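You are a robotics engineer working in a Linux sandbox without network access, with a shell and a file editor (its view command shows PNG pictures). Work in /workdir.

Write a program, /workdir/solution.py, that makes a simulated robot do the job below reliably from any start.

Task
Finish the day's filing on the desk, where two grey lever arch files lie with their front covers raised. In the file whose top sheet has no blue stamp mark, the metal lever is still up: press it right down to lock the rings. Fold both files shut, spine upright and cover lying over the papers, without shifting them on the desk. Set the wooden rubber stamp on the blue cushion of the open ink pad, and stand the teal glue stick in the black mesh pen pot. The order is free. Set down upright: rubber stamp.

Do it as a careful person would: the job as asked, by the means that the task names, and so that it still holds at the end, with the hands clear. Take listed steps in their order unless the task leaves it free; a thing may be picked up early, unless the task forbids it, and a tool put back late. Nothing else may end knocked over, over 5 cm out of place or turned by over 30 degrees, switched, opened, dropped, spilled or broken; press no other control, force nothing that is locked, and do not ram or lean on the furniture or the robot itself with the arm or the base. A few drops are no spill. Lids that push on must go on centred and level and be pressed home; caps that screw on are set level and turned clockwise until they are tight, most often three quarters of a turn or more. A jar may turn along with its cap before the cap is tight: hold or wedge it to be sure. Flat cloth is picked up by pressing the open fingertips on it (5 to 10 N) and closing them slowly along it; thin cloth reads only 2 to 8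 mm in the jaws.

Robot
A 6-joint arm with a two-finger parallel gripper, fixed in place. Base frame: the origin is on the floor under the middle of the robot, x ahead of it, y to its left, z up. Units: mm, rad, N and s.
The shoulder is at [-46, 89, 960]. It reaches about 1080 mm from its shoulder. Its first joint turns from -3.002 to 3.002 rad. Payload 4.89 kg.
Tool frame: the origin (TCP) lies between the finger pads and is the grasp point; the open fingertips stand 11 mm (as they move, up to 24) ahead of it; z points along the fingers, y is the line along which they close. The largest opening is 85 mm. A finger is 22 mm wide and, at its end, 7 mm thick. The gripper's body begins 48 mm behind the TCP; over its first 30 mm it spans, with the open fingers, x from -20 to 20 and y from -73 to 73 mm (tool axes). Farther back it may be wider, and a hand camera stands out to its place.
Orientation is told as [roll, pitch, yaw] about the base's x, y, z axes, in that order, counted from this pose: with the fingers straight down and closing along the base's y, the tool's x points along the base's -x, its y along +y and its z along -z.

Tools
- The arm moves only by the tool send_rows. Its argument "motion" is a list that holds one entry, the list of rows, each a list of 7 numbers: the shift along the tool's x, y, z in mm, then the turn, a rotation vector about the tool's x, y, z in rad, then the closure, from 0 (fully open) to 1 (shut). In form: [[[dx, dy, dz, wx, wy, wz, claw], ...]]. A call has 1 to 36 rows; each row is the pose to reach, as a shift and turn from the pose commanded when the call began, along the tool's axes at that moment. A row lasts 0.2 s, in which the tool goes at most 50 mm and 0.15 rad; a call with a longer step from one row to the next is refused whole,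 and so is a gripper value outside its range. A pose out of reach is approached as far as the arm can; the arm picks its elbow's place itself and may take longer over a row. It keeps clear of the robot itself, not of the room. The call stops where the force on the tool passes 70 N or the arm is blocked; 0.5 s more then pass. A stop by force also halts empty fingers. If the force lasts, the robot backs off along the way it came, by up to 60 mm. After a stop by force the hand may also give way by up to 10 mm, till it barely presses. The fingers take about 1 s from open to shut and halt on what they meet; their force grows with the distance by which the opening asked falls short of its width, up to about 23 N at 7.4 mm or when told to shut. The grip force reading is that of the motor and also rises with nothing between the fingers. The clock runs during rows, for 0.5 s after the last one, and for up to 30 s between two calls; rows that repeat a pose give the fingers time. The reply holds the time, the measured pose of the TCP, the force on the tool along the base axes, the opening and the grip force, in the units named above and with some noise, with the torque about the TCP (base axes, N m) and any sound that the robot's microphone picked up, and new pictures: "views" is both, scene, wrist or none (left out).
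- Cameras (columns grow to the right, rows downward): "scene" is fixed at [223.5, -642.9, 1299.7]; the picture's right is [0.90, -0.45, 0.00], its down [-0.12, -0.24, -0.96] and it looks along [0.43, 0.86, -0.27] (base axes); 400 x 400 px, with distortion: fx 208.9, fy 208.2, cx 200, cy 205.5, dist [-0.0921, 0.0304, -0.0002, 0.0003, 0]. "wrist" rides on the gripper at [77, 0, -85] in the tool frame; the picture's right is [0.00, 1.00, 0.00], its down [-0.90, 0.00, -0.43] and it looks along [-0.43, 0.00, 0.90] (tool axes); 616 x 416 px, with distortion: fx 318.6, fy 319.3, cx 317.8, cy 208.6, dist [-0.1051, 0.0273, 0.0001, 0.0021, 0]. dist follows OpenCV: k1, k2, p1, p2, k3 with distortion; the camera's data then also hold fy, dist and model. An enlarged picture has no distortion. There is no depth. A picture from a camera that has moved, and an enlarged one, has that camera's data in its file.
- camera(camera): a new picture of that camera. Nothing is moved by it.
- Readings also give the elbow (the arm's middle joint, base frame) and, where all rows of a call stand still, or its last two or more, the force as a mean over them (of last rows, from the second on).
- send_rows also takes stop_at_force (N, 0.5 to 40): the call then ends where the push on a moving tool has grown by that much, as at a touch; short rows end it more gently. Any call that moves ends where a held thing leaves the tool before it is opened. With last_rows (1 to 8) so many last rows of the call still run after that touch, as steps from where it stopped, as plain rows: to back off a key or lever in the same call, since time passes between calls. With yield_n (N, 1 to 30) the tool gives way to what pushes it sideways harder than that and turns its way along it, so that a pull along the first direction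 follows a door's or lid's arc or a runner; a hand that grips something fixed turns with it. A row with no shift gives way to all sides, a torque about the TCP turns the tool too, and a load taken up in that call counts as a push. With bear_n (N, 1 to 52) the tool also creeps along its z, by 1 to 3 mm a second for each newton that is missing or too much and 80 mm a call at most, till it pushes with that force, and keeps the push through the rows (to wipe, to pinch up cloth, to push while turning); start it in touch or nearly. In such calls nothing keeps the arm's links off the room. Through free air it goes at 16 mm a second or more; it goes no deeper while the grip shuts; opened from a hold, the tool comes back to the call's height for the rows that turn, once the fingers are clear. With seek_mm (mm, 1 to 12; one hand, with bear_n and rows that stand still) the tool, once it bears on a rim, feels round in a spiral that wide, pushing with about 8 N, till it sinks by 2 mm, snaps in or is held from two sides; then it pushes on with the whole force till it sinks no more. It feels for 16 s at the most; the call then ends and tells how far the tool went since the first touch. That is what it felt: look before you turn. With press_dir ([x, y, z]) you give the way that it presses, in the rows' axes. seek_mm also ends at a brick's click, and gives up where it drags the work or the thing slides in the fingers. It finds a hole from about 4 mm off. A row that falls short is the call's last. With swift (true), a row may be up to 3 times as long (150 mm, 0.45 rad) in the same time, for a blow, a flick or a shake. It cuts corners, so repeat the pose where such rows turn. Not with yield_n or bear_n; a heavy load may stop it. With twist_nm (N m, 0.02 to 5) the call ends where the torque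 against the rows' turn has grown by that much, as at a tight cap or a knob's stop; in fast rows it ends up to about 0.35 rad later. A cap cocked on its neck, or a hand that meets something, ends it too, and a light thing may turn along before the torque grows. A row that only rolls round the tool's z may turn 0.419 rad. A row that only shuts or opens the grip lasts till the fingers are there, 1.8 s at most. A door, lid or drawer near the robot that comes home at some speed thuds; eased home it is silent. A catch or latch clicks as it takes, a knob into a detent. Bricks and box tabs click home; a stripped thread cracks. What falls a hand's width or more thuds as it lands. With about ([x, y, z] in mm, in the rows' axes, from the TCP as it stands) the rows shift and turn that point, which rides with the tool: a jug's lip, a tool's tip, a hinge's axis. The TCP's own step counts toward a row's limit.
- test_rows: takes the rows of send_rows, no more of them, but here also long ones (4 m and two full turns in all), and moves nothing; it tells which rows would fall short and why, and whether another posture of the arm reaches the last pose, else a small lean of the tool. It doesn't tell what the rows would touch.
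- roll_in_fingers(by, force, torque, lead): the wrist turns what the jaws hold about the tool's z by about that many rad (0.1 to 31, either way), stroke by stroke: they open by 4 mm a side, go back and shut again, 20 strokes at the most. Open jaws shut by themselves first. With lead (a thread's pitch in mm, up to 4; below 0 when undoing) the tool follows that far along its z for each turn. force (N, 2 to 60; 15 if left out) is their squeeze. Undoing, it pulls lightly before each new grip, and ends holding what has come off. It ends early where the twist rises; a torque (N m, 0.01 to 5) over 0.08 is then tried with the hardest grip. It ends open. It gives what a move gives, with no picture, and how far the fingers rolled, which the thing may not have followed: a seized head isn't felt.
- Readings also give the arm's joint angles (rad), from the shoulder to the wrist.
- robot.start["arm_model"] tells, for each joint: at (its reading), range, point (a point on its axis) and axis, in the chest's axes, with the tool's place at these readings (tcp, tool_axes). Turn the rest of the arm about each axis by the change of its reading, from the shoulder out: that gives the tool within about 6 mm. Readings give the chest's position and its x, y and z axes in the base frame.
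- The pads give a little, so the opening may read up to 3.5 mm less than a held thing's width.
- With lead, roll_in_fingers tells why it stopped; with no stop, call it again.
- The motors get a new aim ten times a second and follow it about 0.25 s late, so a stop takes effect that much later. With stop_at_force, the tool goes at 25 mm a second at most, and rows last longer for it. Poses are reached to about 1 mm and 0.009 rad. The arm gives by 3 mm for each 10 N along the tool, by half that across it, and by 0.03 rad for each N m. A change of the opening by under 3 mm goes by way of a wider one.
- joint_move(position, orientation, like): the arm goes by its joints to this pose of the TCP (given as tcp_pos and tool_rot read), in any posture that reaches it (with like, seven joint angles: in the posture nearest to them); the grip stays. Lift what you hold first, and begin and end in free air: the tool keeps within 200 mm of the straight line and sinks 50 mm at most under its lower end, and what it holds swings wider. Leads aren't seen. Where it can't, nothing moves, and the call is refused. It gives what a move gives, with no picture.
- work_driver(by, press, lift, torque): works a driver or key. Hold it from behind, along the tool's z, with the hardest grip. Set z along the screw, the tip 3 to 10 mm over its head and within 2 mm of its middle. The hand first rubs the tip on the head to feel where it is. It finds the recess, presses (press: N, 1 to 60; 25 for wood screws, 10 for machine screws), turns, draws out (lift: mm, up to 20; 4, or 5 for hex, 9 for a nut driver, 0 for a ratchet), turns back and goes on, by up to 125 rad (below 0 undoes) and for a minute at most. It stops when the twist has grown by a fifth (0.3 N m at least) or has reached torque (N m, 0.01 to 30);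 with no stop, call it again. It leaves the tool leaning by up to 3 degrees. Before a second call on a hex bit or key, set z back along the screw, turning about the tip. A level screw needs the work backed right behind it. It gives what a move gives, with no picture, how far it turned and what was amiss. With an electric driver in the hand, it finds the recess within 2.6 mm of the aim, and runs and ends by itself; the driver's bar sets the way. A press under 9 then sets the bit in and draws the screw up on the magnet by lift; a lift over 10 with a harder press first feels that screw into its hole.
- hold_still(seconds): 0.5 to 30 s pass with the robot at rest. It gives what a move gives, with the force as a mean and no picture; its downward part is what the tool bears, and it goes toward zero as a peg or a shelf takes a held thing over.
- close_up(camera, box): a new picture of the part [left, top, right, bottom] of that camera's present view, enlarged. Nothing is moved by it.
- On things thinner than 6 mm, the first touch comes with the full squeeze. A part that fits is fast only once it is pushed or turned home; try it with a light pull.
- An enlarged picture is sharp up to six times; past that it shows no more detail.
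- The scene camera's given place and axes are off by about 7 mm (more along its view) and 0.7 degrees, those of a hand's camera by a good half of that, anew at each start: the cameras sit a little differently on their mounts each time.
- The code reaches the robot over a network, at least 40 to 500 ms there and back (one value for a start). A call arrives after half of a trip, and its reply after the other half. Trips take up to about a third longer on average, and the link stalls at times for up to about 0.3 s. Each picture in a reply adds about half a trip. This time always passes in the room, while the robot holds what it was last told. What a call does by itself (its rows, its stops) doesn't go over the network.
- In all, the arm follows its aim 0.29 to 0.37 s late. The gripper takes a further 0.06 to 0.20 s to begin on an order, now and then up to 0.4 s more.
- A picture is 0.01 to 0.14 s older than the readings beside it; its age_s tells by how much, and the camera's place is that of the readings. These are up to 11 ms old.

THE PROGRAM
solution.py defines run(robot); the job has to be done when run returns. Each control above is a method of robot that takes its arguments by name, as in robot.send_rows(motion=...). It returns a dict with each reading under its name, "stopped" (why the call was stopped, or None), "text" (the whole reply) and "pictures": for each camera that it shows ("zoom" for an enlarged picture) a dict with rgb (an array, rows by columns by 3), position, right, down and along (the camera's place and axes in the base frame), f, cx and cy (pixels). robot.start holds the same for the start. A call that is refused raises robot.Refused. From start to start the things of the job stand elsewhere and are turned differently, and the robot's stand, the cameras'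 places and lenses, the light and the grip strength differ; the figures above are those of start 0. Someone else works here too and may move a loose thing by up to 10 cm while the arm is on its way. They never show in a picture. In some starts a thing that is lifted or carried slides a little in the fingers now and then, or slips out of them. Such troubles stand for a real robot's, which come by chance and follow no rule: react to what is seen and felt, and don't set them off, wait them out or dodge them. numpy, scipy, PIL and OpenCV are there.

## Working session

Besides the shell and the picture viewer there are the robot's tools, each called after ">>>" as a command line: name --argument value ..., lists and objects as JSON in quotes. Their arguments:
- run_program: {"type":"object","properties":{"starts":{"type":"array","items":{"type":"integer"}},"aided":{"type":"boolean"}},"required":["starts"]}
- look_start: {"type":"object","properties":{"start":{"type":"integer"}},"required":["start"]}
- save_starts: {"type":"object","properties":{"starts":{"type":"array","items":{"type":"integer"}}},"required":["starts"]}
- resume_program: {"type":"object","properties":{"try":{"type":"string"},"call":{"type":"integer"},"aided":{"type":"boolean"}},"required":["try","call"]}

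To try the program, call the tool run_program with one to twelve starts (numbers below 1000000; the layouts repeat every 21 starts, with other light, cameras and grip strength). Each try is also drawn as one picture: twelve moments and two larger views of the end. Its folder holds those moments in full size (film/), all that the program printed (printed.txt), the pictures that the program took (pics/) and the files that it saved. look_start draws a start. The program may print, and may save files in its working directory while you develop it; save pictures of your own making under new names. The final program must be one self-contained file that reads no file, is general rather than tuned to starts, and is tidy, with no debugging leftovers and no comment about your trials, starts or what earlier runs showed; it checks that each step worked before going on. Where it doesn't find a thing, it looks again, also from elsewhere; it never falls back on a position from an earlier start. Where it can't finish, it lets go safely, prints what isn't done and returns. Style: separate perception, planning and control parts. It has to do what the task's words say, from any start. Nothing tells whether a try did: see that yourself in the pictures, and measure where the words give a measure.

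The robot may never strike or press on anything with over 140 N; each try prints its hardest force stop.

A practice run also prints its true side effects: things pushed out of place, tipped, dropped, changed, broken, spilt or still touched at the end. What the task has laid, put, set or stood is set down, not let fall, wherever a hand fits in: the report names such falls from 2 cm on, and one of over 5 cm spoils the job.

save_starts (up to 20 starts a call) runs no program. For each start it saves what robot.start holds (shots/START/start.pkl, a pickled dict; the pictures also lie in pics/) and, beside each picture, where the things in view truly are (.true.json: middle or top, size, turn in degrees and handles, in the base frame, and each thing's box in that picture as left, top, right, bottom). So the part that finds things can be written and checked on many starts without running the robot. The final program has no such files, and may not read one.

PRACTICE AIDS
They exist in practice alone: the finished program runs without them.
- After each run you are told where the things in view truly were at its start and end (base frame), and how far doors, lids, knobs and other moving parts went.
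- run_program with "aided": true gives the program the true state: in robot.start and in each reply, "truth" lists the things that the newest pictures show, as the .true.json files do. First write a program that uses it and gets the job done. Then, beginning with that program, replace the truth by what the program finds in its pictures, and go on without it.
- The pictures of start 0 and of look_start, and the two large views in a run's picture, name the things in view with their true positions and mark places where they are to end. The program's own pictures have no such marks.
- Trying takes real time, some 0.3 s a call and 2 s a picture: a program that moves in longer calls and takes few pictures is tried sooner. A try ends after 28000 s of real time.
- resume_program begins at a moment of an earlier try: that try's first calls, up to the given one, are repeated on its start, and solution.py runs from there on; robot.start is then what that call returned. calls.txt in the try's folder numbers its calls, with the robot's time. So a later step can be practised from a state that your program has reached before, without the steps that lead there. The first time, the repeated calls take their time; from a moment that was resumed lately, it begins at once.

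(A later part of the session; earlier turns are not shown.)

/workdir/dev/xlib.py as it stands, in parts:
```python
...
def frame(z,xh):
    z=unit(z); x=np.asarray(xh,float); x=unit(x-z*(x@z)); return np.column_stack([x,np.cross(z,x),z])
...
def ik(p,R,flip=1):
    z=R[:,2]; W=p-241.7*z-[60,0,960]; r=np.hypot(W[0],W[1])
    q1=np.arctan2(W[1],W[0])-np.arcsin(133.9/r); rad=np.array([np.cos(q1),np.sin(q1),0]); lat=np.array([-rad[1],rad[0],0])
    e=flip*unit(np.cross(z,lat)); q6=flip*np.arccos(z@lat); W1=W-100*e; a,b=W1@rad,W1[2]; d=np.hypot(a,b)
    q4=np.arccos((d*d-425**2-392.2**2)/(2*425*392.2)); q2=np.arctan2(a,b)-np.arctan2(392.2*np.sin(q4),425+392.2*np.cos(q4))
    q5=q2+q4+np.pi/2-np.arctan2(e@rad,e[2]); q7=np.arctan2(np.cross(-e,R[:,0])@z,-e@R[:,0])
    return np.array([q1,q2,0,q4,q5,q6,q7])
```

```bash
mkdir -p /workdir/dev/src && cd /workdir/dev/src && cat > 10_head.py <<'E'
"""Finish the filing: lock the open lever, fold both files shut, put stamp and glue stick away.

The parts, in order: measures and geometry, perception, planning, control, the job.
Lengths are in mm, angles in rad unless a name says otherwise; poses are 4 x 4 matrices.
"""
import itertools
from dataclasses import dataclass, field

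import cv2
import numpy as np
from scipy.optimize import least_squares, minimize
from scipy.spatial.transform import Rotation

# ======================================================================================
# Measures
# ======================================================================================

DESK_HEIGHT = 750.0

# A file's frame lies in the middle of the fold between back board and spine: x runs along
# the fold away from the robot, y from the papers to the spine, z up.
FILE_HALF = 175.0                   # half of the fold's length
BOARD = 281.0                       # width of the back board
COVER = 281.0                       # width of the front cover
SPINE = 70.0
CARD = 2.5                          # thickness of the boards
COVER_STOP = np.radians(108)        # angle at which the cover rests against the spine
RING_REST = np.radians(70.5)        # spine angle at which the cover comes to lie on the rings
LEVER_PIVOT = np.array([19.0, -48.5, 17.0])
LEVER_LENGTH = 97.0
LEVER_UP = np.radians(68)

STAMP_BLOCK = (62.0, 32.0, 20.0)
STAMP_KNOB = 60.0                   # height of the knob's widest part
STAMP_HEIGHT = 78.0
KNOB_WIDTH = 30.0
GLUE_WIDTH = 24.5
GLUE_HEIGHT = 97.0
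GLUE_CAP = 58.0                     # height at which the teal part begins
CUSHION = (96.0, 58.0)
CUSHION_TOP = 14.0
POT_RADIUS = 40.0
POT_HEIGHT = 98.0
POT_FLOOR = 4.0

FULL_OPENING = 85.0
FINGER_HALF_WIDTH = 11.0
FINGER_THICKNESS = 7.0
FINGERS_DOWN = np.diag([-1.0, 1.0, -1.0])
CAMERA_PLACE = np.array([77.0, 0.0, -85.0])
CAMERA_AXES = np.array([[0.0, -0.902, -0.432], [1.0, 0.0, 0.0], [0.0, -0.432, 0.902]])
UP = np.array([0.0, 0.0, 1.0])


class Trouble(Exception):
    """A step did not go as planned."""


class Slipped(Trouble):
    """The held thing has left the fingers."""


# ======================================================================================
# Geometry
# ======================================================================================

def unit(vector):
    vector = np.asarray(vector, float)
    return vector / np.linalg.norm(vector)


def heading(angle):
    return np.array([np.cos(angle), np.sin(angle), 0.0])


def bearing(vector):
    return float(np.arctan2(vector[1], vector[0]))


def turn(vector):
    """Rotation matrix of a rotation vector."""
    return cv2.Rodrigues(np.asarray(vector, float))[0]


def turn_between(first, second):
    """Rotation vector from one pose to another, in the axes of the first."""
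    return Rotation.from_matrix(first[:3, :3].T @ second[:3, :3]).as_rotvec()


def axes_from(z, x_hint):
    z = unit(z)
    x = unit(x_hint - z * (z @ x_hint))
    return np.column_stack([x, np.cross(z, x), z])


def pose(position, axes=np.eye(3)):
    matrix = np.eye(4)
    matrix[:3, :3], matrix[:3, 3] = axes, position
    return matrix


def level_pose(x, y, z, yaw):
    return pose([x, y, z], turn(yaw * UP))


def pose_with(point, at, axes):
    """The pose with these axes whose own `point` lies at `at`."""
    return pose(np.asarray(at, float) - axes @ np.asarray(point, float), axes)


def inverse(matrix):
    return pose(-matrix[:3, :3].T @ matrix[:3, 3], matrix[:3, :3].T)


def placed(matrix, points):
    return np.asarray(points, float) @ matrix[:3, :3].T + matrix[:3, 3]


def shifted(matrix, shift):
    return pose(matrix[:3, 3] + shift, matrix[:3, :3])


def gap(first, second):
    """Distance and angle between two poses."""
    return (np.linalg.norm(first[:3, 3] - second[:3, 3]),
            np.linalg.norm(turn_between(first, second)))


def in_steps(start, poses, step, angle_step=0.11):
    """Straight stretches from `start` through `poses`, cut into short steps."""
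    steps = []
    for end in poses:
        shift, spin = end[:3, 3] - start[:3, 3], turn_between(start, end)
        count = int(np.ceil(max(1.0, np.linalg.norm(shift) / step,
                                np.linalg.norm(spin) / angle_step)))
        steps += [pose(start[:3, 3] + shift * part, start[:3, :3] @ turn(spin * part))
                  for part in np.arange(1, count + 1) / count]
        start = end
    return steps


def tip_length(opening):
    """How far the fingertips stand ahead of the TCP."""
    return 24.0 - 13.0 * (opening / FULL_OPENING) ** 2.3


def cover_frame(spine_angle, cover_angle=COVER_STOP):
    """The cover in its file's frame: y from its fold to its free edge, z to its inside."""
    return pose(SPINE * np.array([0.0, np.cos(spine_angle), np.sin(spine_angle)]),
                turn([spine_angle + cover_angle, 0.0, 0.0]))


def lever_end(angle, radius=LEVER_LENGTH):
    return LEVER_PIVOT + radius * np.array([-np.cos(angle), 0.0, np.sin(angle)])


E
cat > 30_planning.py <<'E'
# ======================================================================================
# Planning: the arm's reach, what is in the way, and the hand's paths
# ======================================================================================

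class Kinematics:
    """The arm in its elbow-up posture; joints are listed as in the robot's readings."""

    def __init__(self, start):
        model = start["arm_model"]
        points, axes = np.array(model["point"]), np.array(model["axis"])
        side = axes[1]
        self.base = np.array(start["chest position"]) + points[0]
        self.upper = np.linalg.norm(np.cross(points[3] - points[1], side))
        self.fore = np.linalg.norm(np.cross(points[4] - points[3], side))
        self.aside = (points[6] - points[0]) @ side
        self.wrist = abs((points[6] - points[5]) @ axes[5])
        self.hand = (np.array(model["tcp"]) - points[5]) @ axes[6]
        self.low, self.high = np.array(model["range"]).T + [[0.04], [-0.04]]
        self.low[[2, 3, 5]] = 0.0, 0.16, 0.3
        self.high[[2, 3, 5]] = 0.0, 2.7, 2.7

    def joints(self, tool):
        """Joint angles for a tool pose, or None if it is out of reach."""
        x, z = tool[:3, 0], tool[:3, 2]
        centre = tool[:3, 3] - self.hand * z - self.base
        radius = np.hypot(centre[0], centre[1])
        if radius < 1.5 * self.aside:
            return None
        swing = bearing(centre) - np.arcsin(self.aside / radius)
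        out, side = heading(swing), heading(swing + np.pi / 2)
        link = unit(z[2] * -out + (z @ out) * UP + 1e-9)
        ahead, above = (centre - self.wrist * link) @ out, centre[2] - self.wrist * link[2]
        bend = ((ahead ** 2 + above ** 2 - self.upper ** 2 - self.fore ** 2)
                / (2 * self.upper * self.fore))
        if abs(bend) >= 1:
            return None
        elbow = np.arccos(bend)
        shoulder = np.arctan2(ahead, above) - np.arctan2(self.fore * np.sin(elbow),
                                                         self.upper + self.fore * bend)
        pitch = shoulder + elbow + np.pi / 2 - np.arctan2(link @ out, link[2])
        roll = np.arctan2(link @ tool[:3, 1], -link @ x)
        angles = np.array([swing, shoulder, 0.0, elbow, pitch, np.arccos(z @ side), roll])
        return angles if np.all((angles >= self.low) & (angles <= self.high)) else None

    def skeleton(self, angles):
        """Tool pose, and the points elbow, end of forearm, wrist and root of the hand."""
        swing, shoulder, _, elbow, pitch, lean, roll = angles
        out, side = heading(swing), heading(swing + np.pi / 2)

        def slope(angle):
            return np.sin(angle) * out + np.cos(angle) * UP

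        middle = self.base + self.upper * slope(shoulder)
        end = middle + self.fore * slope(shoulder + elbow)
        link_angle = shoulder + elbow - pitch + np.pi / 2
        link = slope(link_angle)
        root = end + self.aside * side + self.wrist * link
        z = np.cos(lean) * side + np.sin(lean) * slope(link_angle + np.pi / 2)
        tool = pose(root + self.hand * z, axes_from(z, turn(roll * z) @ -link))
        return tool, np.array([middle, end, end + self.aside * side, root])

    def strain(self, poses):
        """How near the poses come to the arm's limits: 0 when at ease, inf when past them."""
        worst = 0.0
        for tool in poses:
            angles = self.joints(tool)
            if angles is None:
                return np.inf
            excess = [0.6 - angles[3], angles[3] - 2.35, abs(angles[0]) - 1.7,
                      abs(angles[5] - np.pi / 2) - 0.7, abs(angles[6]) - 2.75]
            worst = max(worst, 2.0 * np.sum(np.maximum(excess, 0.0)))
        return worst


def hand_spheres(opening):
    """Spheres (x, y, z, radius) that fill the gripper and its camera, in the tool frame."""
    inner, tip = opening / 2, tip_length(opening)
    spheres = [(80, 0, -95, 32), (50, 0, -115, 25), (0, 0, -100, 45), (0, 0, -145, 50),
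               (0, 0, -190, 52)]
    for side in (-1, 1):
        spheres += [(x, side * (inner + 3.5), tip - back, 3.5)
                    for x in (-7.5, 0, 7.5) for back in (3.5, 11, 19, 27, 35)]
        spheres += [(x, side * (inner + 10), tip - back, 4.5)
                    for x in (-3, 3) for back in (11, 19, 27, 35)]
        spheres += [(x, side * (inner + 10), tip - 48, 11) for x in (-8, 8)]
        spheres += [(0, side * (0.25 * opening + 32), -50, 20), (0, side * 22, -68, 22)]
    return np.array(spheres, float)


@dataclass
class Box:
    """A solid block between two corners that are given in a frame."""
    frame: np.ndarray
    low: tuple
    high: tuple

    def distance(self, points):
        local = (points - self.frame[:3, 3]) @ self.frame[:3, :3]
        outside = np.maximum(self.low - local, local - self.high)
        return np.linalg.norm(np.maximum(outside, 0), axis=1) + np.minimum(outside.max(1), 0)


@dataclass
class Tube:
    """A round wall about a frame's z; solid when the inner radius is negative."""
    frame: np.ndarray
    inner: float
    outer: float
    height: float

    def distance(self, points):
        local = (points - self.frame[:3, 3]) @ self.frame[:3, :3]
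        radius = np.hypot(local[:, 0], local[:, 1])
        across = np.maximum(self.inner - radius, radius - self.outer)
        along = np.maximum(-local[:, 2], local[:, 2] - self.height)
        return (np.hypot(np.maximum(across, 0), np.maximum(along, 0))
                + np.minimum(np.maximum(across, along), 0))


class Space:
    """Free space for the arm with a given opening and load among given solids."""

    def __init__(self, kinematics, solids, opening, load=None):
        self.kinematics, self.solids = kinematics, solids
        self.spheres = hand_spheres(opening)
        if load is not None:
            self.spheres = np.vstack([self.spheres, load])

    def clearance(self, poses):
        """The least distance between the arm at these poses and any solid."""
        points, radii = [], []
        for tool in poses:
            angles = self.kinematics.joints(tool)
            if angles is None:
                return -np.inf
            elbow, end, wrist, root = self.kinematics.skeleton(angles)[1]
            links = [*np.linspace(elbow, end, 6), (end + wrist) / 2, wrist, root]
            points += [placed(tool, self.spheres[:, :3]), links]
            radii += [self.spheres[:, 3], np.full(len(links), 68.0)]
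        points, radii = np.vstack(points), np.concatenate(radii)
        return min((solid.distance(points) - radii).min() for solid in self.solids)

    def raised(self, tool, height):
        """The pose lifted to a height, and drawn in toward the robot as far as that needs."""
        lifted = shifted(tool, max(0.0, height - tool[2, 3]) * UP)
        inward = -heading(bearing(tool[:3, 3] - self.kinematics.base))
        for distance in range(0, 400, 10):
            if self.kinematics.joints(shifted(lifted, distance * inward)) is not None:
                return shifted(lifted, distance * inward)
        return tool

    def swing(self, start, goal):
        """Poses on the way from one pose to another when all joints turn evenly."""
        first, last = self.kinematics.joints(start), self.kinematics.joints(goal)
        if first is None or last is None:
            return in_steps(start, [goal], 40.0)
        distance, angle = gap(start, goal)
        count = int(2 + max(distance / 35.0, angle / 0.1, np.abs(last - first).max() / 0.12))
        parts = np.arange(1, count) / count
        parts = 0.5 * parts + 0.5 * parts ** 2 * (3 - 2 * parts)
        return [self.kinematics.skeleton(first + (last - first) * part)[0]
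                for part in parts] + [goal]

    def routes(self, start, goal, margin=22.0):
        """Clear ways from one pose to another, the lowest first."""
        leaving = min(margin, self.clearance([start]) - 3.0)
        arriving = min(margin, self.clearance([goal]) - 3.0)
        lowest = min(start[2, 3], goal[2, 3])
        for height in lowest + np.array([0, 30, 60, 100, 150, 210, 280, 360, 450]):
            first, last = self.raised(start, height), self.raised(goal, height)
            if height == lowest:
                first, last = start, goal
            rise = in_steps(start, [first], 30.0) if gap(start, first)[0] > 1 else []
            sink = in_steps(last, [goal], 30.0) if gap(last, goal)[0] > 1 else []
            across = self.swing(first, last)
            if (self.clearance(across) >= min(leaving, arriving)
                    and (not rise or self.clearance(rise) >= leaving)
                    and (not sink or self.clearance(sink) >= arriving)):
                yield rise + across + sink


def ranked(kinematics, options):
    """The plans of (cost, poses) pairs that are in reach, the easiest first."""
    costs = [(cost + kinematics.strain(poses), poses) for cost, poses in options]
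    return [poses for cost, poses in sorted(costs, key=lambda pair: pair[0]) if cost < np.inf]


def view_pose(target, direction, slope, distance, roll=0.0):
    """Tool pose whose camera sees `target` just above the fingers.

    The camera looks toward the compass angle `direction`, leaning by `slope` from straight down.
    """
    def ray(angle):
        return np.sin(angle) * heading(direction) - np.cos(angle) * UP

    sight = ray(slope)
    along, down = ray(slope + 0.15), ray(slope + 0.15 + np.pi / 2)
    camera = turn(roll * sight) @ np.column_stack([np.cross(down, along), down, along])
    axes = Rotation.from_matrix(camera @ CAMERA_AXES.T).as_matrix()
    return pose_with(CAMERA_PLACE, target - distance * sight, axes)


def view_plans(kinematics, target, direction, slope, distance, roll=0.0):
    """Viewpoints for a target, as near to the wished one as the arm allows."""
    options = []
    for swing, lean, scale in itertools.product((0, -0.25, 0.25, -0.5, 0.5, -0.8, 0.8),
                                                (0, 0.15, 0.3, 0.45, 0.6), (1.0, 0.85, 1.2)):
        tool = view_pose(target, direction + swing, slope + lean, distance * scale, roll)
        options.append((abs(swing) + 1.5 * lean + 2 * abs(scale - 1), [tool]))
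    return ranked(kinematics, options)


def fingertip_toward(axes, direction):
    """The point on the rim of the shut fingertips that leads in a direction."""
    x, y, _ = direction @ axes
    scale = 1.0 / max(abs(x) / FINGER_HALF_WIDTH, abs(y) / FINGER_THICKNESS, 0.01)
    return np.array([x * scale, y * scale, tip_length(0)])


def lever_plans(kinematics, file):
    """Paths of the shut fingers: over the lever, behind it, then along its arc.

    The arc winds in a little, so that friction turns the push downward and the file stays put.
    """
    options = []
    for ahead, aside, roll in itertools.product((0.3, 0.45, 0.6), (0.35, 0.22, 0.1),
                                                (0.0, 0.4, 0.8, np.pi / 2)):
        axes = axes_from([np.tan(ahead), np.tan(aside), -1.0], -heading(np.pi / 2 - roll))
        edge = fingertip_toward(axes, -heading(0.0))
        arc = [pose_with(edge, lever_end(angle, LEVER_LENGTH - 6.0 * (LEVER_UP - angle)), axes)
               for angle in np.radians(np.arange(80, 7, -6))]
        path = [shifted(arc[0], -50.0 * axes[:, 2])] + arc
        options.append((2 * (ahead - aside) + roll, [file @ tool for tool in path]))
    return ranked(kinematics, options)


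FORK_OPENING = 40.0


def fork_plans(kinematics, file):
    """Paths of the parted fingers: round the cover's near edge, down with it, and away.

    One finger tips the cover over, the other then bears it till it lies on the rings.
    """
    rest = np.array([0.0, -FORK_OPENING / 2, tip_length(FORK_OPENING) - 15.0])
    away = -55.0 * heading(0.0)
    options = []
    for pitch, swing in itertools.product((0.65, 0.78, 0.9, 1.0), (0, -0.2, 0.2, -0.4, 0.4)):
        z = np.cos(pitch) * heading(swing) - np.sin(pitch) * UP
        arc = []
        for angle in np.linspace(np.radians(7.5), RING_REST + np.radians(2.5), 23):
            cover = cover_frame(angle)
            arc.append(pose_with(rest, placed(cover, [-FILE_HALF, 150.0, CARD / 2]),
                                 axes_from(z, -cover[:3, 1])))
        path = [shifted(arc[0], away)] + arc + [shifted(arc[-1], away)]
        options.append((2 * abs(pitch - 0.76) + abs(swing), [file @ tool for tool in path]))
    return ranked(kinematics, options)


def press_plans(kinematics, file, points):
    """Poses that bring the lowest corner of the shut fingers to points in a file's frame."""
    options = []
    for ahead, aside in itertools.product((0.15, 0.3, 0.45, 0.6, 0.75), (0.0, 0.2, -0.2)):
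        axes = axes_from([np.tan(ahead), np.tan(aside), -1.0], -heading(0.0))
        corner = [FINGER_HALF_WIDTH, -FINGER_THICKNESS * np.sign(aside), tip_length(0)]
        options.append((ahead + 2 * abs(aside),
                        [file @ pose_with(corner, point, axes) for point in points]))
    return ranked(kinematics, options)


E
cat > 40_control.py <<'E'
# ======================================================================================
# Control
# ======================================================================================

class Arm:
    """Moves the hand through poses in the base frame and keeps track of what it was told."""

    def __init__(self, robot):
        self.robot = robot
        self.kinematics = Kinematics(robot.start)
        self.read(robot.start)
        self.aim = self.tool
        self.asked_opening = FULL_OPENING

    def read(self, reply):
        axes = Rotation.from_euler("xyz", reply["tool_rot"]).as_matrix() @ FINGERS_DOWN
        self.tool = pose(reply["tcp_pos"], axes)
        self.opening = reply["opening"]
        self.force = np.array(reply.get("mean force", reply["force"]))
        self.angles = reply["joint angles"]

    def rows(self, poses):
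        closure = 1.0 - self.asked_opening / FULL_OPENING
        back = inverse(self.aim)
        return [[[*map(float, (back @ tool)[:3, 3]), *map(float, turn_between(self.aim, tool)),
                  float(closure)] for tool in poses]]

    def can_follow(self, poses):
        """Whether the robot itself finds these poses in reach and clear of its own body."""
        every = int(np.ceil(len(poses) / 30))
        try:
            reply = self.robot.test_rows(motion=self.rows(poses[every - 1:-1:every] + poses[-1:]))
        except self.robot.Refused:
            return False
        return "fall short" not in reply["text"]

    def follow(self, poses, step=45.0, **options):
        """Move through the poses; tells whether the touch asked for in `options` ended it."""
        steps = in_steps(self.aim, poses, step)
        while steps:
            count = 1
            while count < min(36, len(steps)) and gap(self.aim, steps[count])[1] < 1.8:
                count += 1
            part, steps = steps[:count], steps[count:]
            reply = self.robot.send_rows(motion=self.rows(part), **options)
            self.read(reply)
            if reply["stopped"]:
                return self.halted(reply["stopped"], part)
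            self.aim = part[-1]
            if "bear_n" in options:
                self.aim = pose(self.tool[:3, 3] - 0.3 * self.force, self.aim[:3, :3])
            distance, angle = gap(self.aim, self.tool)
            if distance > 12.0 or angle > 0.06:
                self.aim = self.tool
                self.settle(self.tool)
                raise Trouble("the arm fell short of its path")
        return False

    def halted(self, reason, poses):
        """Take up the pose at which a call was stopped; only a wanted touch is no trouble."""
        if "as much as was asked" in reason:
            nearest = min(poses, key=lambda tool: gap(tool, self.tool)[0])
            self.aim = pose(self.tool[:3, 3], nearest[:3, :3])
            return True
        self.aim = self.tool
        raise (Slipped if "left the tool" in reason else Trouble)(reason)

    def shift(self, shift, step=45.0, **options):
        return self.follow([shifted(self.aim, shift)], step, **options)

    def settle(self, tool):
        """Name a nearby pose outright, so that no error of the relative moves carries over."""
        angles = Rotation.from_matrix(tool[:3, :3] @ FINGERS_DOWN).as_euler("xyz")
        try:
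            reply = self.robot.joint_move(position=tool[:3, 3].tolist(),
                                          orientation=angles.tolist(), like=list(self.angles))
        except self.robot.Refused:
            self.aim = self.tool
            return
        self.read(reply)
        self.aim = tool
        if reply["stopped"]:
            self.halted(reply["stopped"], [tool])

    def travel(self, space, plans, step=45.0, tries=25):
        """Go to the first pose of the first plan that can be followed through; returns it."""
        for plan in itertools.islice(plans, tries):
            for route in itertools.islice(space.routes(self.aim, plan[0]), 2):
                if self.can_follow(route + plan[1:]):
                    self.follow(route, step)
                    self.settle(plan[0])
                    return plan
        raise Trouble("no clear way was found")

    def set_opening(self, opening):
        self.asked_opening = opening
        self.follow([self.aim])

    def rest(self, seconds=0.6):
        """Stand still for a moment; returns the mean force on the tool."""
        self.read(self.robot.hold_still(seconds=seconds))
        return self.force


E
cat > ../x7.py <<'E'
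import pickle
def run(robot):
    arm=Arm(robot); K=arm.kinematics; log=[]; truth={}
    def note(r):
        for t in r.get('truth',[]): truth[t['name']+('_top' if 'top' in t else '')]=t
    note(robot.start)
    def snap(tag,box=None):
        r=robot.close_up(camera='wrist',box=box) if box else robot.camera(camera='wrist'); note(r)
        log.append(dict(tag=tag,pic=r['pictures']['zoom' if box else 'wrist'],tool=arm.tool.copy(),opening=arm.opening))
    print(K.joints(arm.tool)-arm.angles, gap(K.skeleton(arm.angles)[0],arm.tool))
    floor=[Box(np.eye(4),(-3000,-3000,0),(3000,3000,1030))]
    def sweep(az): return view_plans(K,K.base*[1,1,0]+720*heading(az)+750*UP,az,0.52,680)
    arm.shift(80*UP)
    arm.travel(Space(K,floor,85),sweep(bearing(arm.tool[:3,3]-K.base))); snap('first')
    an=bearing(truth['bill file spine']['axis'])
    for a in (0.7,0.1,-0.5):
        arm.travel(Space(K,floor,85),sweep(an+a)); snap('sweep')
    for n in ('voucher','bill'):
        F=pose(truth[n+' file spine']['pivot'],turn(an*UP))
        for d,s,dist,roll in ((0.3,0.4,520,0.0),(0.3,0.6,480,-1.2)):
            pl=[p for p in view_plans(K,placed(F,[0,-90,40]),an+d,s,dist,roll) if Space(K,floor,85).clearance(p)>15]
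            arm.travel(Space(K,floor,85),pl); snap(n); print(n,np.round(arm.angles,2))
    pickle.dump((log,truth),open('log.pkl','wb'))
E
cd ..; cat src/10* src/30* src/40* x7.py > ../solution.py; python3 -c "
import sys,pickle;sys.path.insert(0,'..')
from solution import *
d=pickle.load(open('../shots/5/start.pkl','rb'));K=Kinematics(d)
T=pose(d['tcp_pos'],Rotation.from_euler('xyz',d['tool_rot']).as_matrix()@FINGERS_DOWN)
print(K.joints(T),d['joint angles'],gap(K.skeleton(K.joints(T))[0],T))
T=view_pose(np.array([700,100,750]),0.5,0.5,500,1.0);print(gap(K.skeleton(K.joints(T))[0],T))
import xlib;print(K.joints(T),xlib.ik(T[:3,3],T[:3,:3]))"
```

```text
[-1.56930068 -0.22778586  0.          1.77388339  1.54809753  1.57079932
 -1.56930069] [-1.569, -0.227, 0.0, 1.773, 1.546, 1.571, -1.569] (np.float64(2.424929617243828e-07), np.float64(1.4166811582499542e-09))
(np.float64(2.453981893639884e-07), np.float64(1.6935450948656681e-09))
[-0.4985501  -0.05269985  0.          1.74850346  1.65912727  1.15696524
 -0.06914394] [-0.49794875 -0.05265649  0.          1.74944151  1.66037261  1.15694327
 -0.0684876 ]
```

>>> run_program --starts '[0,1,12,13,24,28]' --aided true

```text
start 0: the program ran to its end; ended at 38 s after 33 calls; force stops 0; side effects: none; picture: runs/014_start0/film.png
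truly, at the start (base frame, mm): voucher file spine middle [875.0, 220.0, 751.0], turned to 0.0 degrees (shut 90.0, open 0.0); bill file spine middle [400.0, 695.0, 751.0], turned to 0.0 degrees (shut 90.0, open 0.0); rubber stamp middle [643.0, 272.0, 789.0], turned 122.0 degrees; ink pad top [728.0, 321.0, 764.0], turned -132.0 degrees; glue stick middle [709.0, 504.0, 798.0], turned 142.0 degrees; pen pot middle [905.0, 480.0, 799.0], turned 31.0 degrees; bill file cover middle [404.0, 685.0, 888.0], turned to 108.0 degrees (shut 101.0, open 0.0); bill file lever middle [429.0, 617.0, 768.0], turned to -0.0 degrees (shut 0.0, open 68.0)
truly, at the end (base frame, mm): voucher file spine middle [875.0, 220.0, 751.0], turned to 0.0 degrees (shut 90.0, open 0.0); bill file spine middle [400.0, 695.0, 751.0], turned to 0.0 degrees (shut 90.0, open 0.0); rubber stamp middle [643.0, 272.0, 789.0], turned 122.0 degrees; ink pad top [728.0, 321.0, 764.0], turned -132.0 degrees; glue stick middle [709.0, 504.0, 798.0], turned 142.0 degrees; pen pot middle [905.0, 480.0, 799.0], turned 31.0 degrees; bill file cover middle [404.0, 685.0, 888.0], turned to 108.0 degrees (shut 101.0, open 0.0); bill file lever middle [429.0, 617.0, 768.0], turned to -0.0 degrees (shut 0.0, open 68.0); bill file arches middle [440.0, 649.0, 787.0], turned to -0.0 degrees (shut 0.0, open 25.0); stamped bill middle [521.0, 558.0, 753.0], its own corners [[346.0, 536.0, 753.0], [484.0, 386.0, 753.0], [687.0, 582.0, 753.0], [557.0, 731.0, 753.0]], 100% lying open; filed bill middle [515.0, 566.0, 753.0], its own corners [[346.0, 536.0, 753.0], [487.0, 385.0, 753.0], [697.0, 582.0, 753.0], [556.0, 733.0, 753.0]], 100% lying open; bill file middle [522.0, 567.0, 776.0], turned -45.0 degrees
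truly, parts that move: voucher file spine turns from 90 (shut) to 0 (open) degrees: 0 at the start, 0 to 0 on the way, 0 at the end; bill file spine turns from 90 (shut) to 0 (open) degrees: 0 at the start, 0 to 0 on the way, 0 at the end; bill file cover turns from 101 (shut) to 0 (open) degrees: 108 at the start, 108 to 108 on the way, 108 at the end; bill file lever turns from 0 (shut) to 68 (open) degrees: -0 at the start, -0 to -0 on the way, -0 at the end; voucher file cover turns from 101 (shut) to 0 (open) degrees: 108 at the start, 108 to 108 on the way, 108 at the end; voucher file arches turns from 0 (shut) to 25 (open) degrees: 24 at the start, 24 to 24 on the way, 24 at the end; voucher file lever turns from 0 (shut) to 68 (open) degrees: 68 at the start, 68 to 68 on the way, 68 at the end; bill file arches turns from 0 (shut) to 25 (open) degrees: -0 at the start, -0 to -0 on the way, -0 at the end
[ 9.91884241e-04  8.75327887e-04  0.00000000e+00 -1.25649590e-03
 -1.09609225e-03  1.32883589e-03 -9.10058182e-06] (np.float64(0.2088132812077509), np.float64(0.0018095785101746003))
voucher [-0.39  0.68  0.    0.71  1.43  1.17 -1.46]
voucher [-0.34  0.42  0.    1.33  2.12  1.15 -2.46]
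bill [ 0.7   0.22  0.    1.22  1.54  1.54 -0.39]
bill [ 0.8  -0.13  0.    2.    2.41  1.71 -1.43]

start 1: the program ran to its end; ended at 35 s after 33 calls; force stops 0; side effects: none; picture: runs/014_start1/film.png
truly, at the start (base frame, mm): voucher file lever middle [446.0, -643.0, 814.0], turned to 68.0 degrees (shut 0.0, open 68.0); voucher file spine middle [502.0, -592.0, 751.0], turned to 0.0 degrees (shut 90.0, open 0.0); bill file spine middle [1011.0, -83.0, 751.0], turned to 0.0 degrees (shut 90.0, open 0.0); rubber stamp middle [543.0, -433.0, 789.0], turned 78.0 degrees; ink pad top [793.0, -453.0, 764.0], turned 110.0 degrees; glue stick middle [653.0, -317.0, 798.0], turned 161.0 degrees; pen pot middle [904.0, -621.0, 799.0], turned -87.0 degrees
truly, at the end (base frame, mm): voucher file lever middle [446.0, -643.0, 814.0], turned to 68.0 degrees (shut 0.0, open 68.0); voucher file spine middle [502.0, -592.0, 751.0], turned to 0.0 degrees (shut 90.0, open 0.0); bill file spine middle [1011.0, -83.0, 751.0], turned to 0.0 degrees (shut 90.0, open 0.0); rubber stamp middle [543.0, -433.0, 789.0], turned 78.0 degrees; ink pad top [793.0, -453.0, 764.0], turned 110.0 degrees; glue stick middle [653.0, -317.0, 798.0], turned 161.0 degrees; pen pot middle [904.0, -621.0, 799.0], turned -87.0 degrees; bill file cover middle [1001.0, -88.0, 888.0], turned to 108.0 degrees (shut 101.0, open 0.0); bill file lever middle [933.0, -112.0, 768.0], turned to -0.0 degrees (shut 0.0, open 68.0); bill file arches middle [966.0, -123.0, 787.0], turned to -0.0 degrees (shut 0.0, open 25.0); stamped bill middle [875.0, -205.0, 753.0], its own corners [[853.0, -29.0, 753.0], [702.0, -168.0, 753.0], [899.0, -370.0, 753.0], [1048.0, -241.0,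 753.0]], 100% lying open; filed bill middle [883.0, -199.0, 753.0], its own corners [[852.0, -30.0, 753.0], [702.0, -170.0, 753.0], [899.0, -381.0, 753.0], [1049.0, -240.0, 753.0]], 100% lying open; bill file middle [884.0, -205.0, 776.0], turned -135.0 degrees
truly, parts that move: voucher file lever turns from 0 (shut) to 68 (open) degrees: 68 at the start, 68 to 68 on the way, 68 at the end; voucher file spine turns from 90 (shut) to 0 (open) degrees: 0 at the start, 0 to 0 on the way, 0 at the end; bill file spine turns from 90 (shut) to 0 (open) degrees: 0 at the start, 0 to 0 on the way, 0 at the end; voucher file cover turns from 101 (shut) to 0 (open) degrees: 108 at the start, 108 to 108 on the way, 108 at the end; voucher file arches turns from 0 (shut) to 25 (open) degrees: 24 at the start, 24 to 24 on the way, 24 at the end; bill file cover turns from 101 (shut) to 0 (open) degrees: 108 at the start, 108 to 108 on the way, 108 at the end; bill file arches turns from 0 (shut) to 25 (open) degrees: -0 at the start, -0 to -0 on the way, -0 at the end; bill file lever turns from 0 (shut) to 68 (open) degrees: -0 at the start, -0 to -0 on the way, -0 at the end
[ 0.00014554  0.000404    0.          0.00037936  0.00075525 -0.00053781
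  0.00014587] (np.float64(0.3950418017221994), np.float64(0.0005388309922205296))
voucher [-1.43  0.37  0.    1.02  1.45  1.49 -0.94]
voucher [-1.58 -0.07  0.    1.94  2.35  1.29 -2.14]
bill [-0.32  0.66  0.    0.58  1.34  1.59  0.17]
bill [-0.1   0.37  0.    1.39  2.11  2.01 -0.8 ]

start 12: the program ran to its end; ended at 42 s after 33 calls; force stops 0; side effects: none; picture: runs/014_start12/film.png
truly, at the start (base frame, mm): voucher file spine middle [674.0, -164.0, 751.0], turned to 0.0 degrees (shut 90.0, open 0.0); bill file spine middle [674.0, 513.0, 751.0], turned to 0.0 degrees (shut 90.0, open 0.0); rubber stamp middle [619.0, -37.0, 789.0], turned -34.0 degrees; ink pad top [1006.0, 67.0, 764.0], turned 147.0 degrees; glue stick middle [605.0, -105.0, 798.0], turned 153.0 degrees; pen pot middle [561.0, 87.0, 799.0], turned -82.0 degrees; voucher file cover middle [670.0, -173.0, 887.0], turned to 108.0 degrees (shut 101.0, open 0.0)
truly, at the end (base frame, mm): voucher file spine middle [674.0, -164.0, 751.0], turned to 0.0 degrees (shut 90.0, open 0.0); bill file spine middle [674.0, 513.0, 751.0], turned to 0.0 degrees (shut 90.0, open 0.0); rubber stamp middle [619.0, -37.0, 789.0], turned -34.0 degrees; ink pad top [1006.0, 67.0, 764.0], turned 147.0 degrees; glue stick middle [605.0, -105.0, 798.0], turned 153.0 degrees; pen pot middle [561.0, 87.0, 799.0], turned -82.0 degrees; bill file cover middle [670.0, 503.0, 888.0], turned to 108.0 degrees (shut 101.0, open 0.0); bill file lever middle [639.0, 438.0, 768.0], turned to -0.0 degrees (shut 0.0, open 68.0); bill file arches middle [670.0, 453.0, 787.0], turned to -0.0 degrees (shut 0.0, open 25.0); stamped bill middle [663.0, 331.0, 753.0], its own corners [[523.0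, 439.0, 753.0], [515.0, 235.0, 753.0], [797.0, 231.0, 753.0], [811.0, 428.0, 753.0]], 100% lying open; filed bill middle [665.0, 341.0, 753.0], its own corners [[524.0, 439.0, 753.0], [517.0, 233.0, 753.0], [805.0, 223.0, 753.0], [812.0, 429.0, 753.0]], 100% lying open; bill file middle [670.0, 337.0, 776.0], turned -90.0 degrees
truly, parts that move: voucher file spine turns from 90 (shut) to 0 (open) degrees: 0 at the start, 0 to 0 on the way, 0 at the end; bill file spine turns from 90 (shut) to 0 (open) degrees: 0 at the start, 0 to 0 on the way, 0 at the end; voucher file cover turns from 101 (shut) to 0 (open) degrees: 108 at the start, 108 to 108 on the way, 108 at the end; voucher file lever turns from 0 (shut) to 68 (open) degrees: 68 at the start, 68 to 68 on the way, 68 at the end; voucher file arches turns from 0 (shut) to 25 (open) degrees: 24 at the start, 24 to 24 on the way, 24 at the end; bill file cover turns from 101 (shut) to 0 (open) degrees: 108 at the start, 108 to 108 on the way, 108 at the end; bill file arches turns from 0 (shut) to 25 (open) degrees: -0 at the start, -0 to -0 on the way, -0 at the end; bill file lever turns from 0 (shut) to 68 (open) degrees: -0 at the start, -0 to -0 on the way, -0 at the end
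[-6.53987803e-04 -2.77956666e-05  0.00000000e+00  5.88737786e-04
  5.60943119e-04 -2.03673205e-04 -6.53986593e-04] (np.float64(0.3623734742553272), np.float64(0.00020367320510333278))
voucher [-0.85  0.18  0.    1.26  1.48  1.47 -1.14]
voucher [-1.11 -0.24  0.    2.05  2.19  1.16 -2.44]
bill [0.4  0.19 0.   1.26 1.56 1.58 0.1 ]
bill [ 0.68  0.    0.    1.83  2.2   2.   -0.82]

start 13: the program ran to its end; ended at 41 s after 33 calls; force stops 0; side effects: none; picture: runs/014_start13/film.png
truly, at the start (base frame, mm): voucher file lever middle [609.0, 481.0, 814.0], turned to 68.0 degrees (shut 0.0, open 68.0); voucher file spine middle [557.0, 537.0, 751.0], turned to 0.0 degrees (shut 90.0, open 0.0); bill file spine middle [135.0, 959.0, 751.0], turned to 0.0 degrees (shut 90.0, open 0.0); rubber stamp middle [422.0, 583.0, 789.0], turned 38.0 degrees; ink pad top [513.0, 624.0, 764.0], turned -45.0 degrees; glue stick middle [378.0, 706.0, 798.0], turned 157.0 degrees; pen pot middle [455.0, 733.0, 799.0], turned -45.0 degrees; cash voucher middle [676.0, 411.0, 753.0], its own corners [[504.0, 373.0, 753.0], [653.0, 225.0, 753.0], [863.0, 436.0, 753.0], [713.0, 584.0, 753.0]], 100% lying open; cash voucher middle [678.0, 414.0, 753.0], its own corners [[505.0, 379.0, 753.0], [651.0, 228.0, 753.0], [865.0, 435.0, 753.0], [719.0, 586.0, 753.0]], 100% lying open; cash voucher middle [682.0, 414.0, 754.0], its own corners [[510.0, 380.0, 753.0], [657.0, 229.0, 753.0], [869.0, 436.0, 753.0], [723.0, 587.0, 753.0]], 100% lying open; voucher file middle [680.0, 409.0, 776.0], turned -45.0 degrees; voucher file cover middle [561.0, 528.0, 887.0], turned to 108.0 degrees (shut 101.0, open 0.0); voucher file arches middle [588.0, 501.0, 789.0],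 turned to 24.0 degrees (shut 0.0, open 25.0)
truly, at the end (base frame, mm): voucher file spine middle [557.0, 537.0, 751.0], turned to 0.0 degrees (shut 90.0, open 0.0); bill file spine middle [135.0, 959.0, 751.0], turned to 0.0 degrees (shut 90.0, open 0.0); rubber stamp middle [422.0, 583.0, 789.0], turned 38.0 degrees; ink pad top [513.0, 624.0, 764.0], turned -45.0 degrees; glue stick middle [378.0, 706.0, 798.0], turned 157.0 degrees; pen pot middle [455.0, 733.0, 799.0], turned -45.0 degrees; bill file cover middle [140.0, 949.0, 888.0], turned to 108.0 degrees (shut 101.0, open 0.0); bill file lever middle [165.0, 881.0, 768.0], turned to -0.0 degrees (shut 0.0, open 68.0); bill file arches middle [175.0, 914.0, 787.0], turned to -0.0 degrees (shut 0.0, open 25.0); stamped bill middle [257.0, 822.0, 753.0], its own corners [[81.0, 800.0, 753.0], [220.0, 650.0, 753.0], [423.0, 846.0, 753.0], [293.0, 995.0, 753.0]], 100% lying open; filed bill middle [251.0, 830.0, 753.0], its own corners [[82.0, 800.0, 753.0], [223.0, 650.0, 753.0], [433.0, 846.0, 753.0], [292.0, 997.0, 753.0]], 100% lying open; bill file middle [258.0, 831.0, 776.0], turned -45.0 degrees
truly, parts that move: voucher file lever turns from 0 (shut) to 68 (open) degrees: 68 at the start, 68 to 68 on the way, 68 at the end; voucher file spine turns from 90 (shut) to 0 (open) degrees: 0 at the start, 0 to 0 on the way, 0 at the end; bill file spine turns from 90 (shut) to 0 (open) degrees: 0 at the start, 0 to 0 on the way, 0 at the end; voucher file cover turns from 101 (shut) to 0 (open) degrees: 108 at the start, 108 to 108 on the way, 108 at the end; voucher file arches turns from 0 (shut) to 25 (open) degrees: 24 at the start, 24 to 24 on the way, 24 at the end; bill file cover turns from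 101 (shut) to 0 (open) degrees: 108 at the start, 108 to 108 on the way, 108 at the end; bill file arches turns from 0 (shut) to 25 (open) degrees: -0 at the start, -0 to -0 on the way, -0 at the end; bill file lever turns from 0 (shut) to 68 (open) degrees: -0 at the start, -0 to -0 on the way, -0 at the end
[ 0.00085743  0.00071785  0.         -0.00211091 -0.00139306 -0.00020367
  0.00085743] (np.float64(0.7727461907816269), np.float64(0.00020367320510333284))
voucher [ 0.33  0.25  0.    1.18  1.51  1.5  -0.75]
voucher [ 0.25 -0.18  0.    2.04  2.4   1.42 -1.91]
bill [1.26 0.68 0.   0.54 1.32 1.59 0.17]
bill [ 1.49  0.38  0.    1.37  2.1   2.01 -0.8 ]

start 24: the program ran to its end; ended at 43 s after 33 calls; force stops 0; side effects: none; picture: runs/014_start24/film.png
truly, at the start (base frame, mm): voucher file spine middle [627.0, 467.0, 751.0], turned to 0.0 degrees (shut 90.0, open 0.0); bill file spine middle [140.0, 954.0, 751.0], turned to 0.0 degrees (shut 90.0, open 0.0); rubber stamp middle [440.0, 515.0, 789.0], turned -152.0 degrees; ink pad top [609.0, 644.0, 764.0], turned -31.0 degrees; glue stick middle [406.0, 564.0, 798.0], turned 94.0 degrees; pen pot middle [584.0, 837.0, 799.0], turned -71.0 degrees
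truly, at the end (base frame, mm): voucher file spine middle [627.0, 467.0, 751.0], turned to 0.0 degrees (shut 90.0, open 0.0); bill file spine middle [140.0, 954.0, 751.0], turned to 0.0 degrees (shut 90.0, open 0.0); rubber stamp middle [440.0, 515.0, 789.0], turned -152.0 degrees; ink pad top [609.0, 644.0, 764.0], turned -31.0 degrees; glue stick middle [406.0, 564.0, 798.0], turned 94.0 degrees; pen pot middle [584.0, 837.0, 799.0], turned -71.0 degrees; bill file cover middle [145.0, 944.0, 888.0], turned to 108.0 degrees (shut 101.0, open 0.0); bill file lever middle [169.0, 876.0, 768.0], turned to -0.0 degrees (shut 0.0, open 68.0); bill file arches middle [180.0, 909.0, 787.0], turned to -0.0 degrees (shut 0.0, open 25.0); stamped bill middle [262.0, 818.0, 753.0], its own corners [[86.0, 795.0, 753.0], [225.0, 645.0, 753.0], [427.0, 841.0, 753.0], [298.0, 991.0, 753.0]], 100% lying open; filed bill middle [256.0, 826.0, 753.0], its own corners [[87.0, 795.0, 753.0], [227.0, 645.0, 753.0], [438.0, 842.0, 753.0], [297.0, 992.0, 753.0]], 100% lying open; bill file middle [262.0, 826.0, 776.0], turned -45.0 degrees
truly, parts that move: voucher file spine turns from 90 (shut) to 0 (open) degrees: 0 at the start, 0 to 0 on the way, 0 at the end; bill file spine turns from 90 (shut) to 0 (open) degrees: 0 at the start, 0 to 0 on the way, 0 at the end; voucher file lever turns from 0 (shut) to 68 (open) degrees: 68 at the start, 68 to 68 on the way, 68 at the end; voucher file cover turns from 101 (shut) to 0 (open) degrees: 108 at the start, 108 to 108 on the way, 108 at the end; voucher file arches turns from 0 (shut) to 25 (open) degrees: 24 at the start, 24 to 24 on the way, 24 at the end; bill file cover turns from 101 (shut) to 0 (open) degrees: 108 at the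 start, 108 to 108 on the way, 108 at the end; bill file arches turns from 0 (shut) to 25 (open) degrees: -0 at the start, -0 to -0 on the way, -0 at the end; bill file lever turns from 0 (shut) to 68 (open) degrees: -0 at the start, -0 to -0 on the way, -0 at the end
[-0.00063487  0.00011933  0.         -0.00128732 -0.00216799 -0.00020367
 -0.00063487] (np.float64(0.46667446198703305), np.float64(0.001020530632083227))
voucher [ 0.19  0.33  0.    1.07  1.47  1.49 -0.89]
voucher [ 0.05 -0.1   0.    1.97  2.37  1.32 -2.08]
bill [1.26 0.66 0.   0.57 1.34 1.59 0.17]
bill [ 1.48  0.37  0.    1.39  2.11  2.01 -0.8 ]

start 28: the program ran to its end; ended at 41 s after 33 calls; force stops 0; side effects: none; picture: runs/014_start28/film.png
truly, at the start (base frame, mm): voucher file spine middle [538.0, -557.0, 751.0], turned to 0.0 degrees (shut 90.0, open 0.0); bill file spine middle [1030.0, -64.0, 751.0], turned to 0.0 degrees (shut 90.0, open 0.0); rubber stamp middle [588.0, -415.0, 789.0], turned 59.0 degrees; ink pad top [673.0, -442.0, 764.0], turned -133.0 degrees; glue stick middle [728.0, -276.0, 798.0], turned -71.0 degrees; pen pot middle [878.0, -516.0, 799.0], turned -4.0 degrees; voucher file cover middle [528.0, -561.0, 887.0], turned to 108.0 degrees (shut 101.0, open 0.0)
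truly, at the end (base frame, mm): voucher file spine middle [538.0, -557.0, 751.0], turned to 0.0 degrees (shut 90.0, open 0.0); bill file spine middle [1030.0, -64.0, 751.0], turned to 0.0 degrees (shut 90.0, open 0.0); rubber stamp middle [588.0, -415.0, 789.0], turned 59.0 degrees; ink pad top [673.0, -442.0, 764.0], turned -133.0 degrees; glue stick middle [728.0, -276.0, 798.0], turned -71.0 degrees; pen pot middle [878.0, -516.0, 799.0], turned -4.0 degrees; bill file cover middle [1020.0, -68.0, 888.0], turned to 108.0 degrees (shut 101.0, open 0.0); bill file lever middle [953.0, -93.0, 768.0], turned to -0.0 degrees (shut 0.0, open 68.0); bill file arches middle [985.0, -104.0, 787.0], turned to -0.0 degrees (shut 0.0, open 25.0); stamped bill middle [894.0, -186.0, 753.0], its own corners [[872.0, -10.0, 753.0], [721.0, -149.0, 753.0], [918.0, -351.0, 753.0], [1067.0, -221.0, 753.0]], 100% lying open; filed bill middle [902.0, -179.0, 753.0], its own corners [[872.0, -10.0, 753.0], [721.0, -151.0, 753.0], [918.0, -361.0, 753.0], [1068.0, -221.0, 753.0]], 100% lying open; bill file middle [903.0, -186.0, 776.0], turned -135.0 degrees
truly, parts that move: voucher file spine turns from 90 (shut) to 0 (open) degrees: 0 at the start, 0 to 0 on the way, 0 at the end; bill file spine turns from 90 (shut) to 0 (open) degrees: 0 at the start, 0 to 0 on the way, 0 at the end; voucher file cover turns from 101 (shut) to 0 (open) degrees: 108 at the start, 108 to 108 on the way, 108 at the end; voucher file lever turns from 0 (shut) to 68 (open) degrees: 68 at the start, 68 to 68 on the way, 68 at the end; voucher file arches turns from 0 (shut) to 25 (open) degrees: 24 at the start, 24 to 24 on the way, 24 at the end; bill file cover turns from 101 (shut) to 0 (open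) degrees: 108 at the start, 108 to 108 on the way, 108 at the end; bill file arches turns from 0 (shut) to 25 (open) degrees: -0 at the start, -0 to -0 on the way, -0 at the end; bill file lever turns from 0 (shut) to 68 (open) degrees: -0 at the start, -0 to -0 on the way, -0 at the end
[-7.64492664e-04  2.97619440e-05  0.00000000e+00 -3.98935795e-04
 -3.69172851e-04 -2.03673205e-04  1.23550873e-03] (np.float64(0.35652196920810464), np.float64(0.002010343940884122))
voucher [-1.36  0.31  0.    1.09  1.48  1.49 -0.87]
voucher [-1.49 -0.12  0.    1.98  2.37  1.33 -2.06]
bill [-0.26  0.41  0.    1.08  1.74  1.63  0.22]
bill [-0.06  0.41  0.    1.33  2.08  2.02 -0.77]
```

```bash
cd /workdir; ls; ls runs | tail -20; ls dev dev/src; wc dev/src/*
```

```text
dev
m.png
m_scene.png
m_w1.png
m_w2.png
pics
runs
shots
show.py
solution.py
start0
002_start20
003_start6
004_start6
005_start6
006_start6
007_start6
008_start6
009_start6
010_start6
011_start6
012_start6
013_start6
014_start0
014_start1
014_start12
014_start13
014_start24
014_start28
dev:
mont.py
src
x1.py
x2.py
x3.py
x4.py
x5.py
x6.py
x7.py
xlib.py

dev/src:
10_head.py
30_planning.py
40_control.py
  156   612  5007 dev/src/10_head.py
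  270  1658 13013 dev/src/30_planning.py
  104   420  4488 dev/src/40_control.py
  530  2690 22508 total
```

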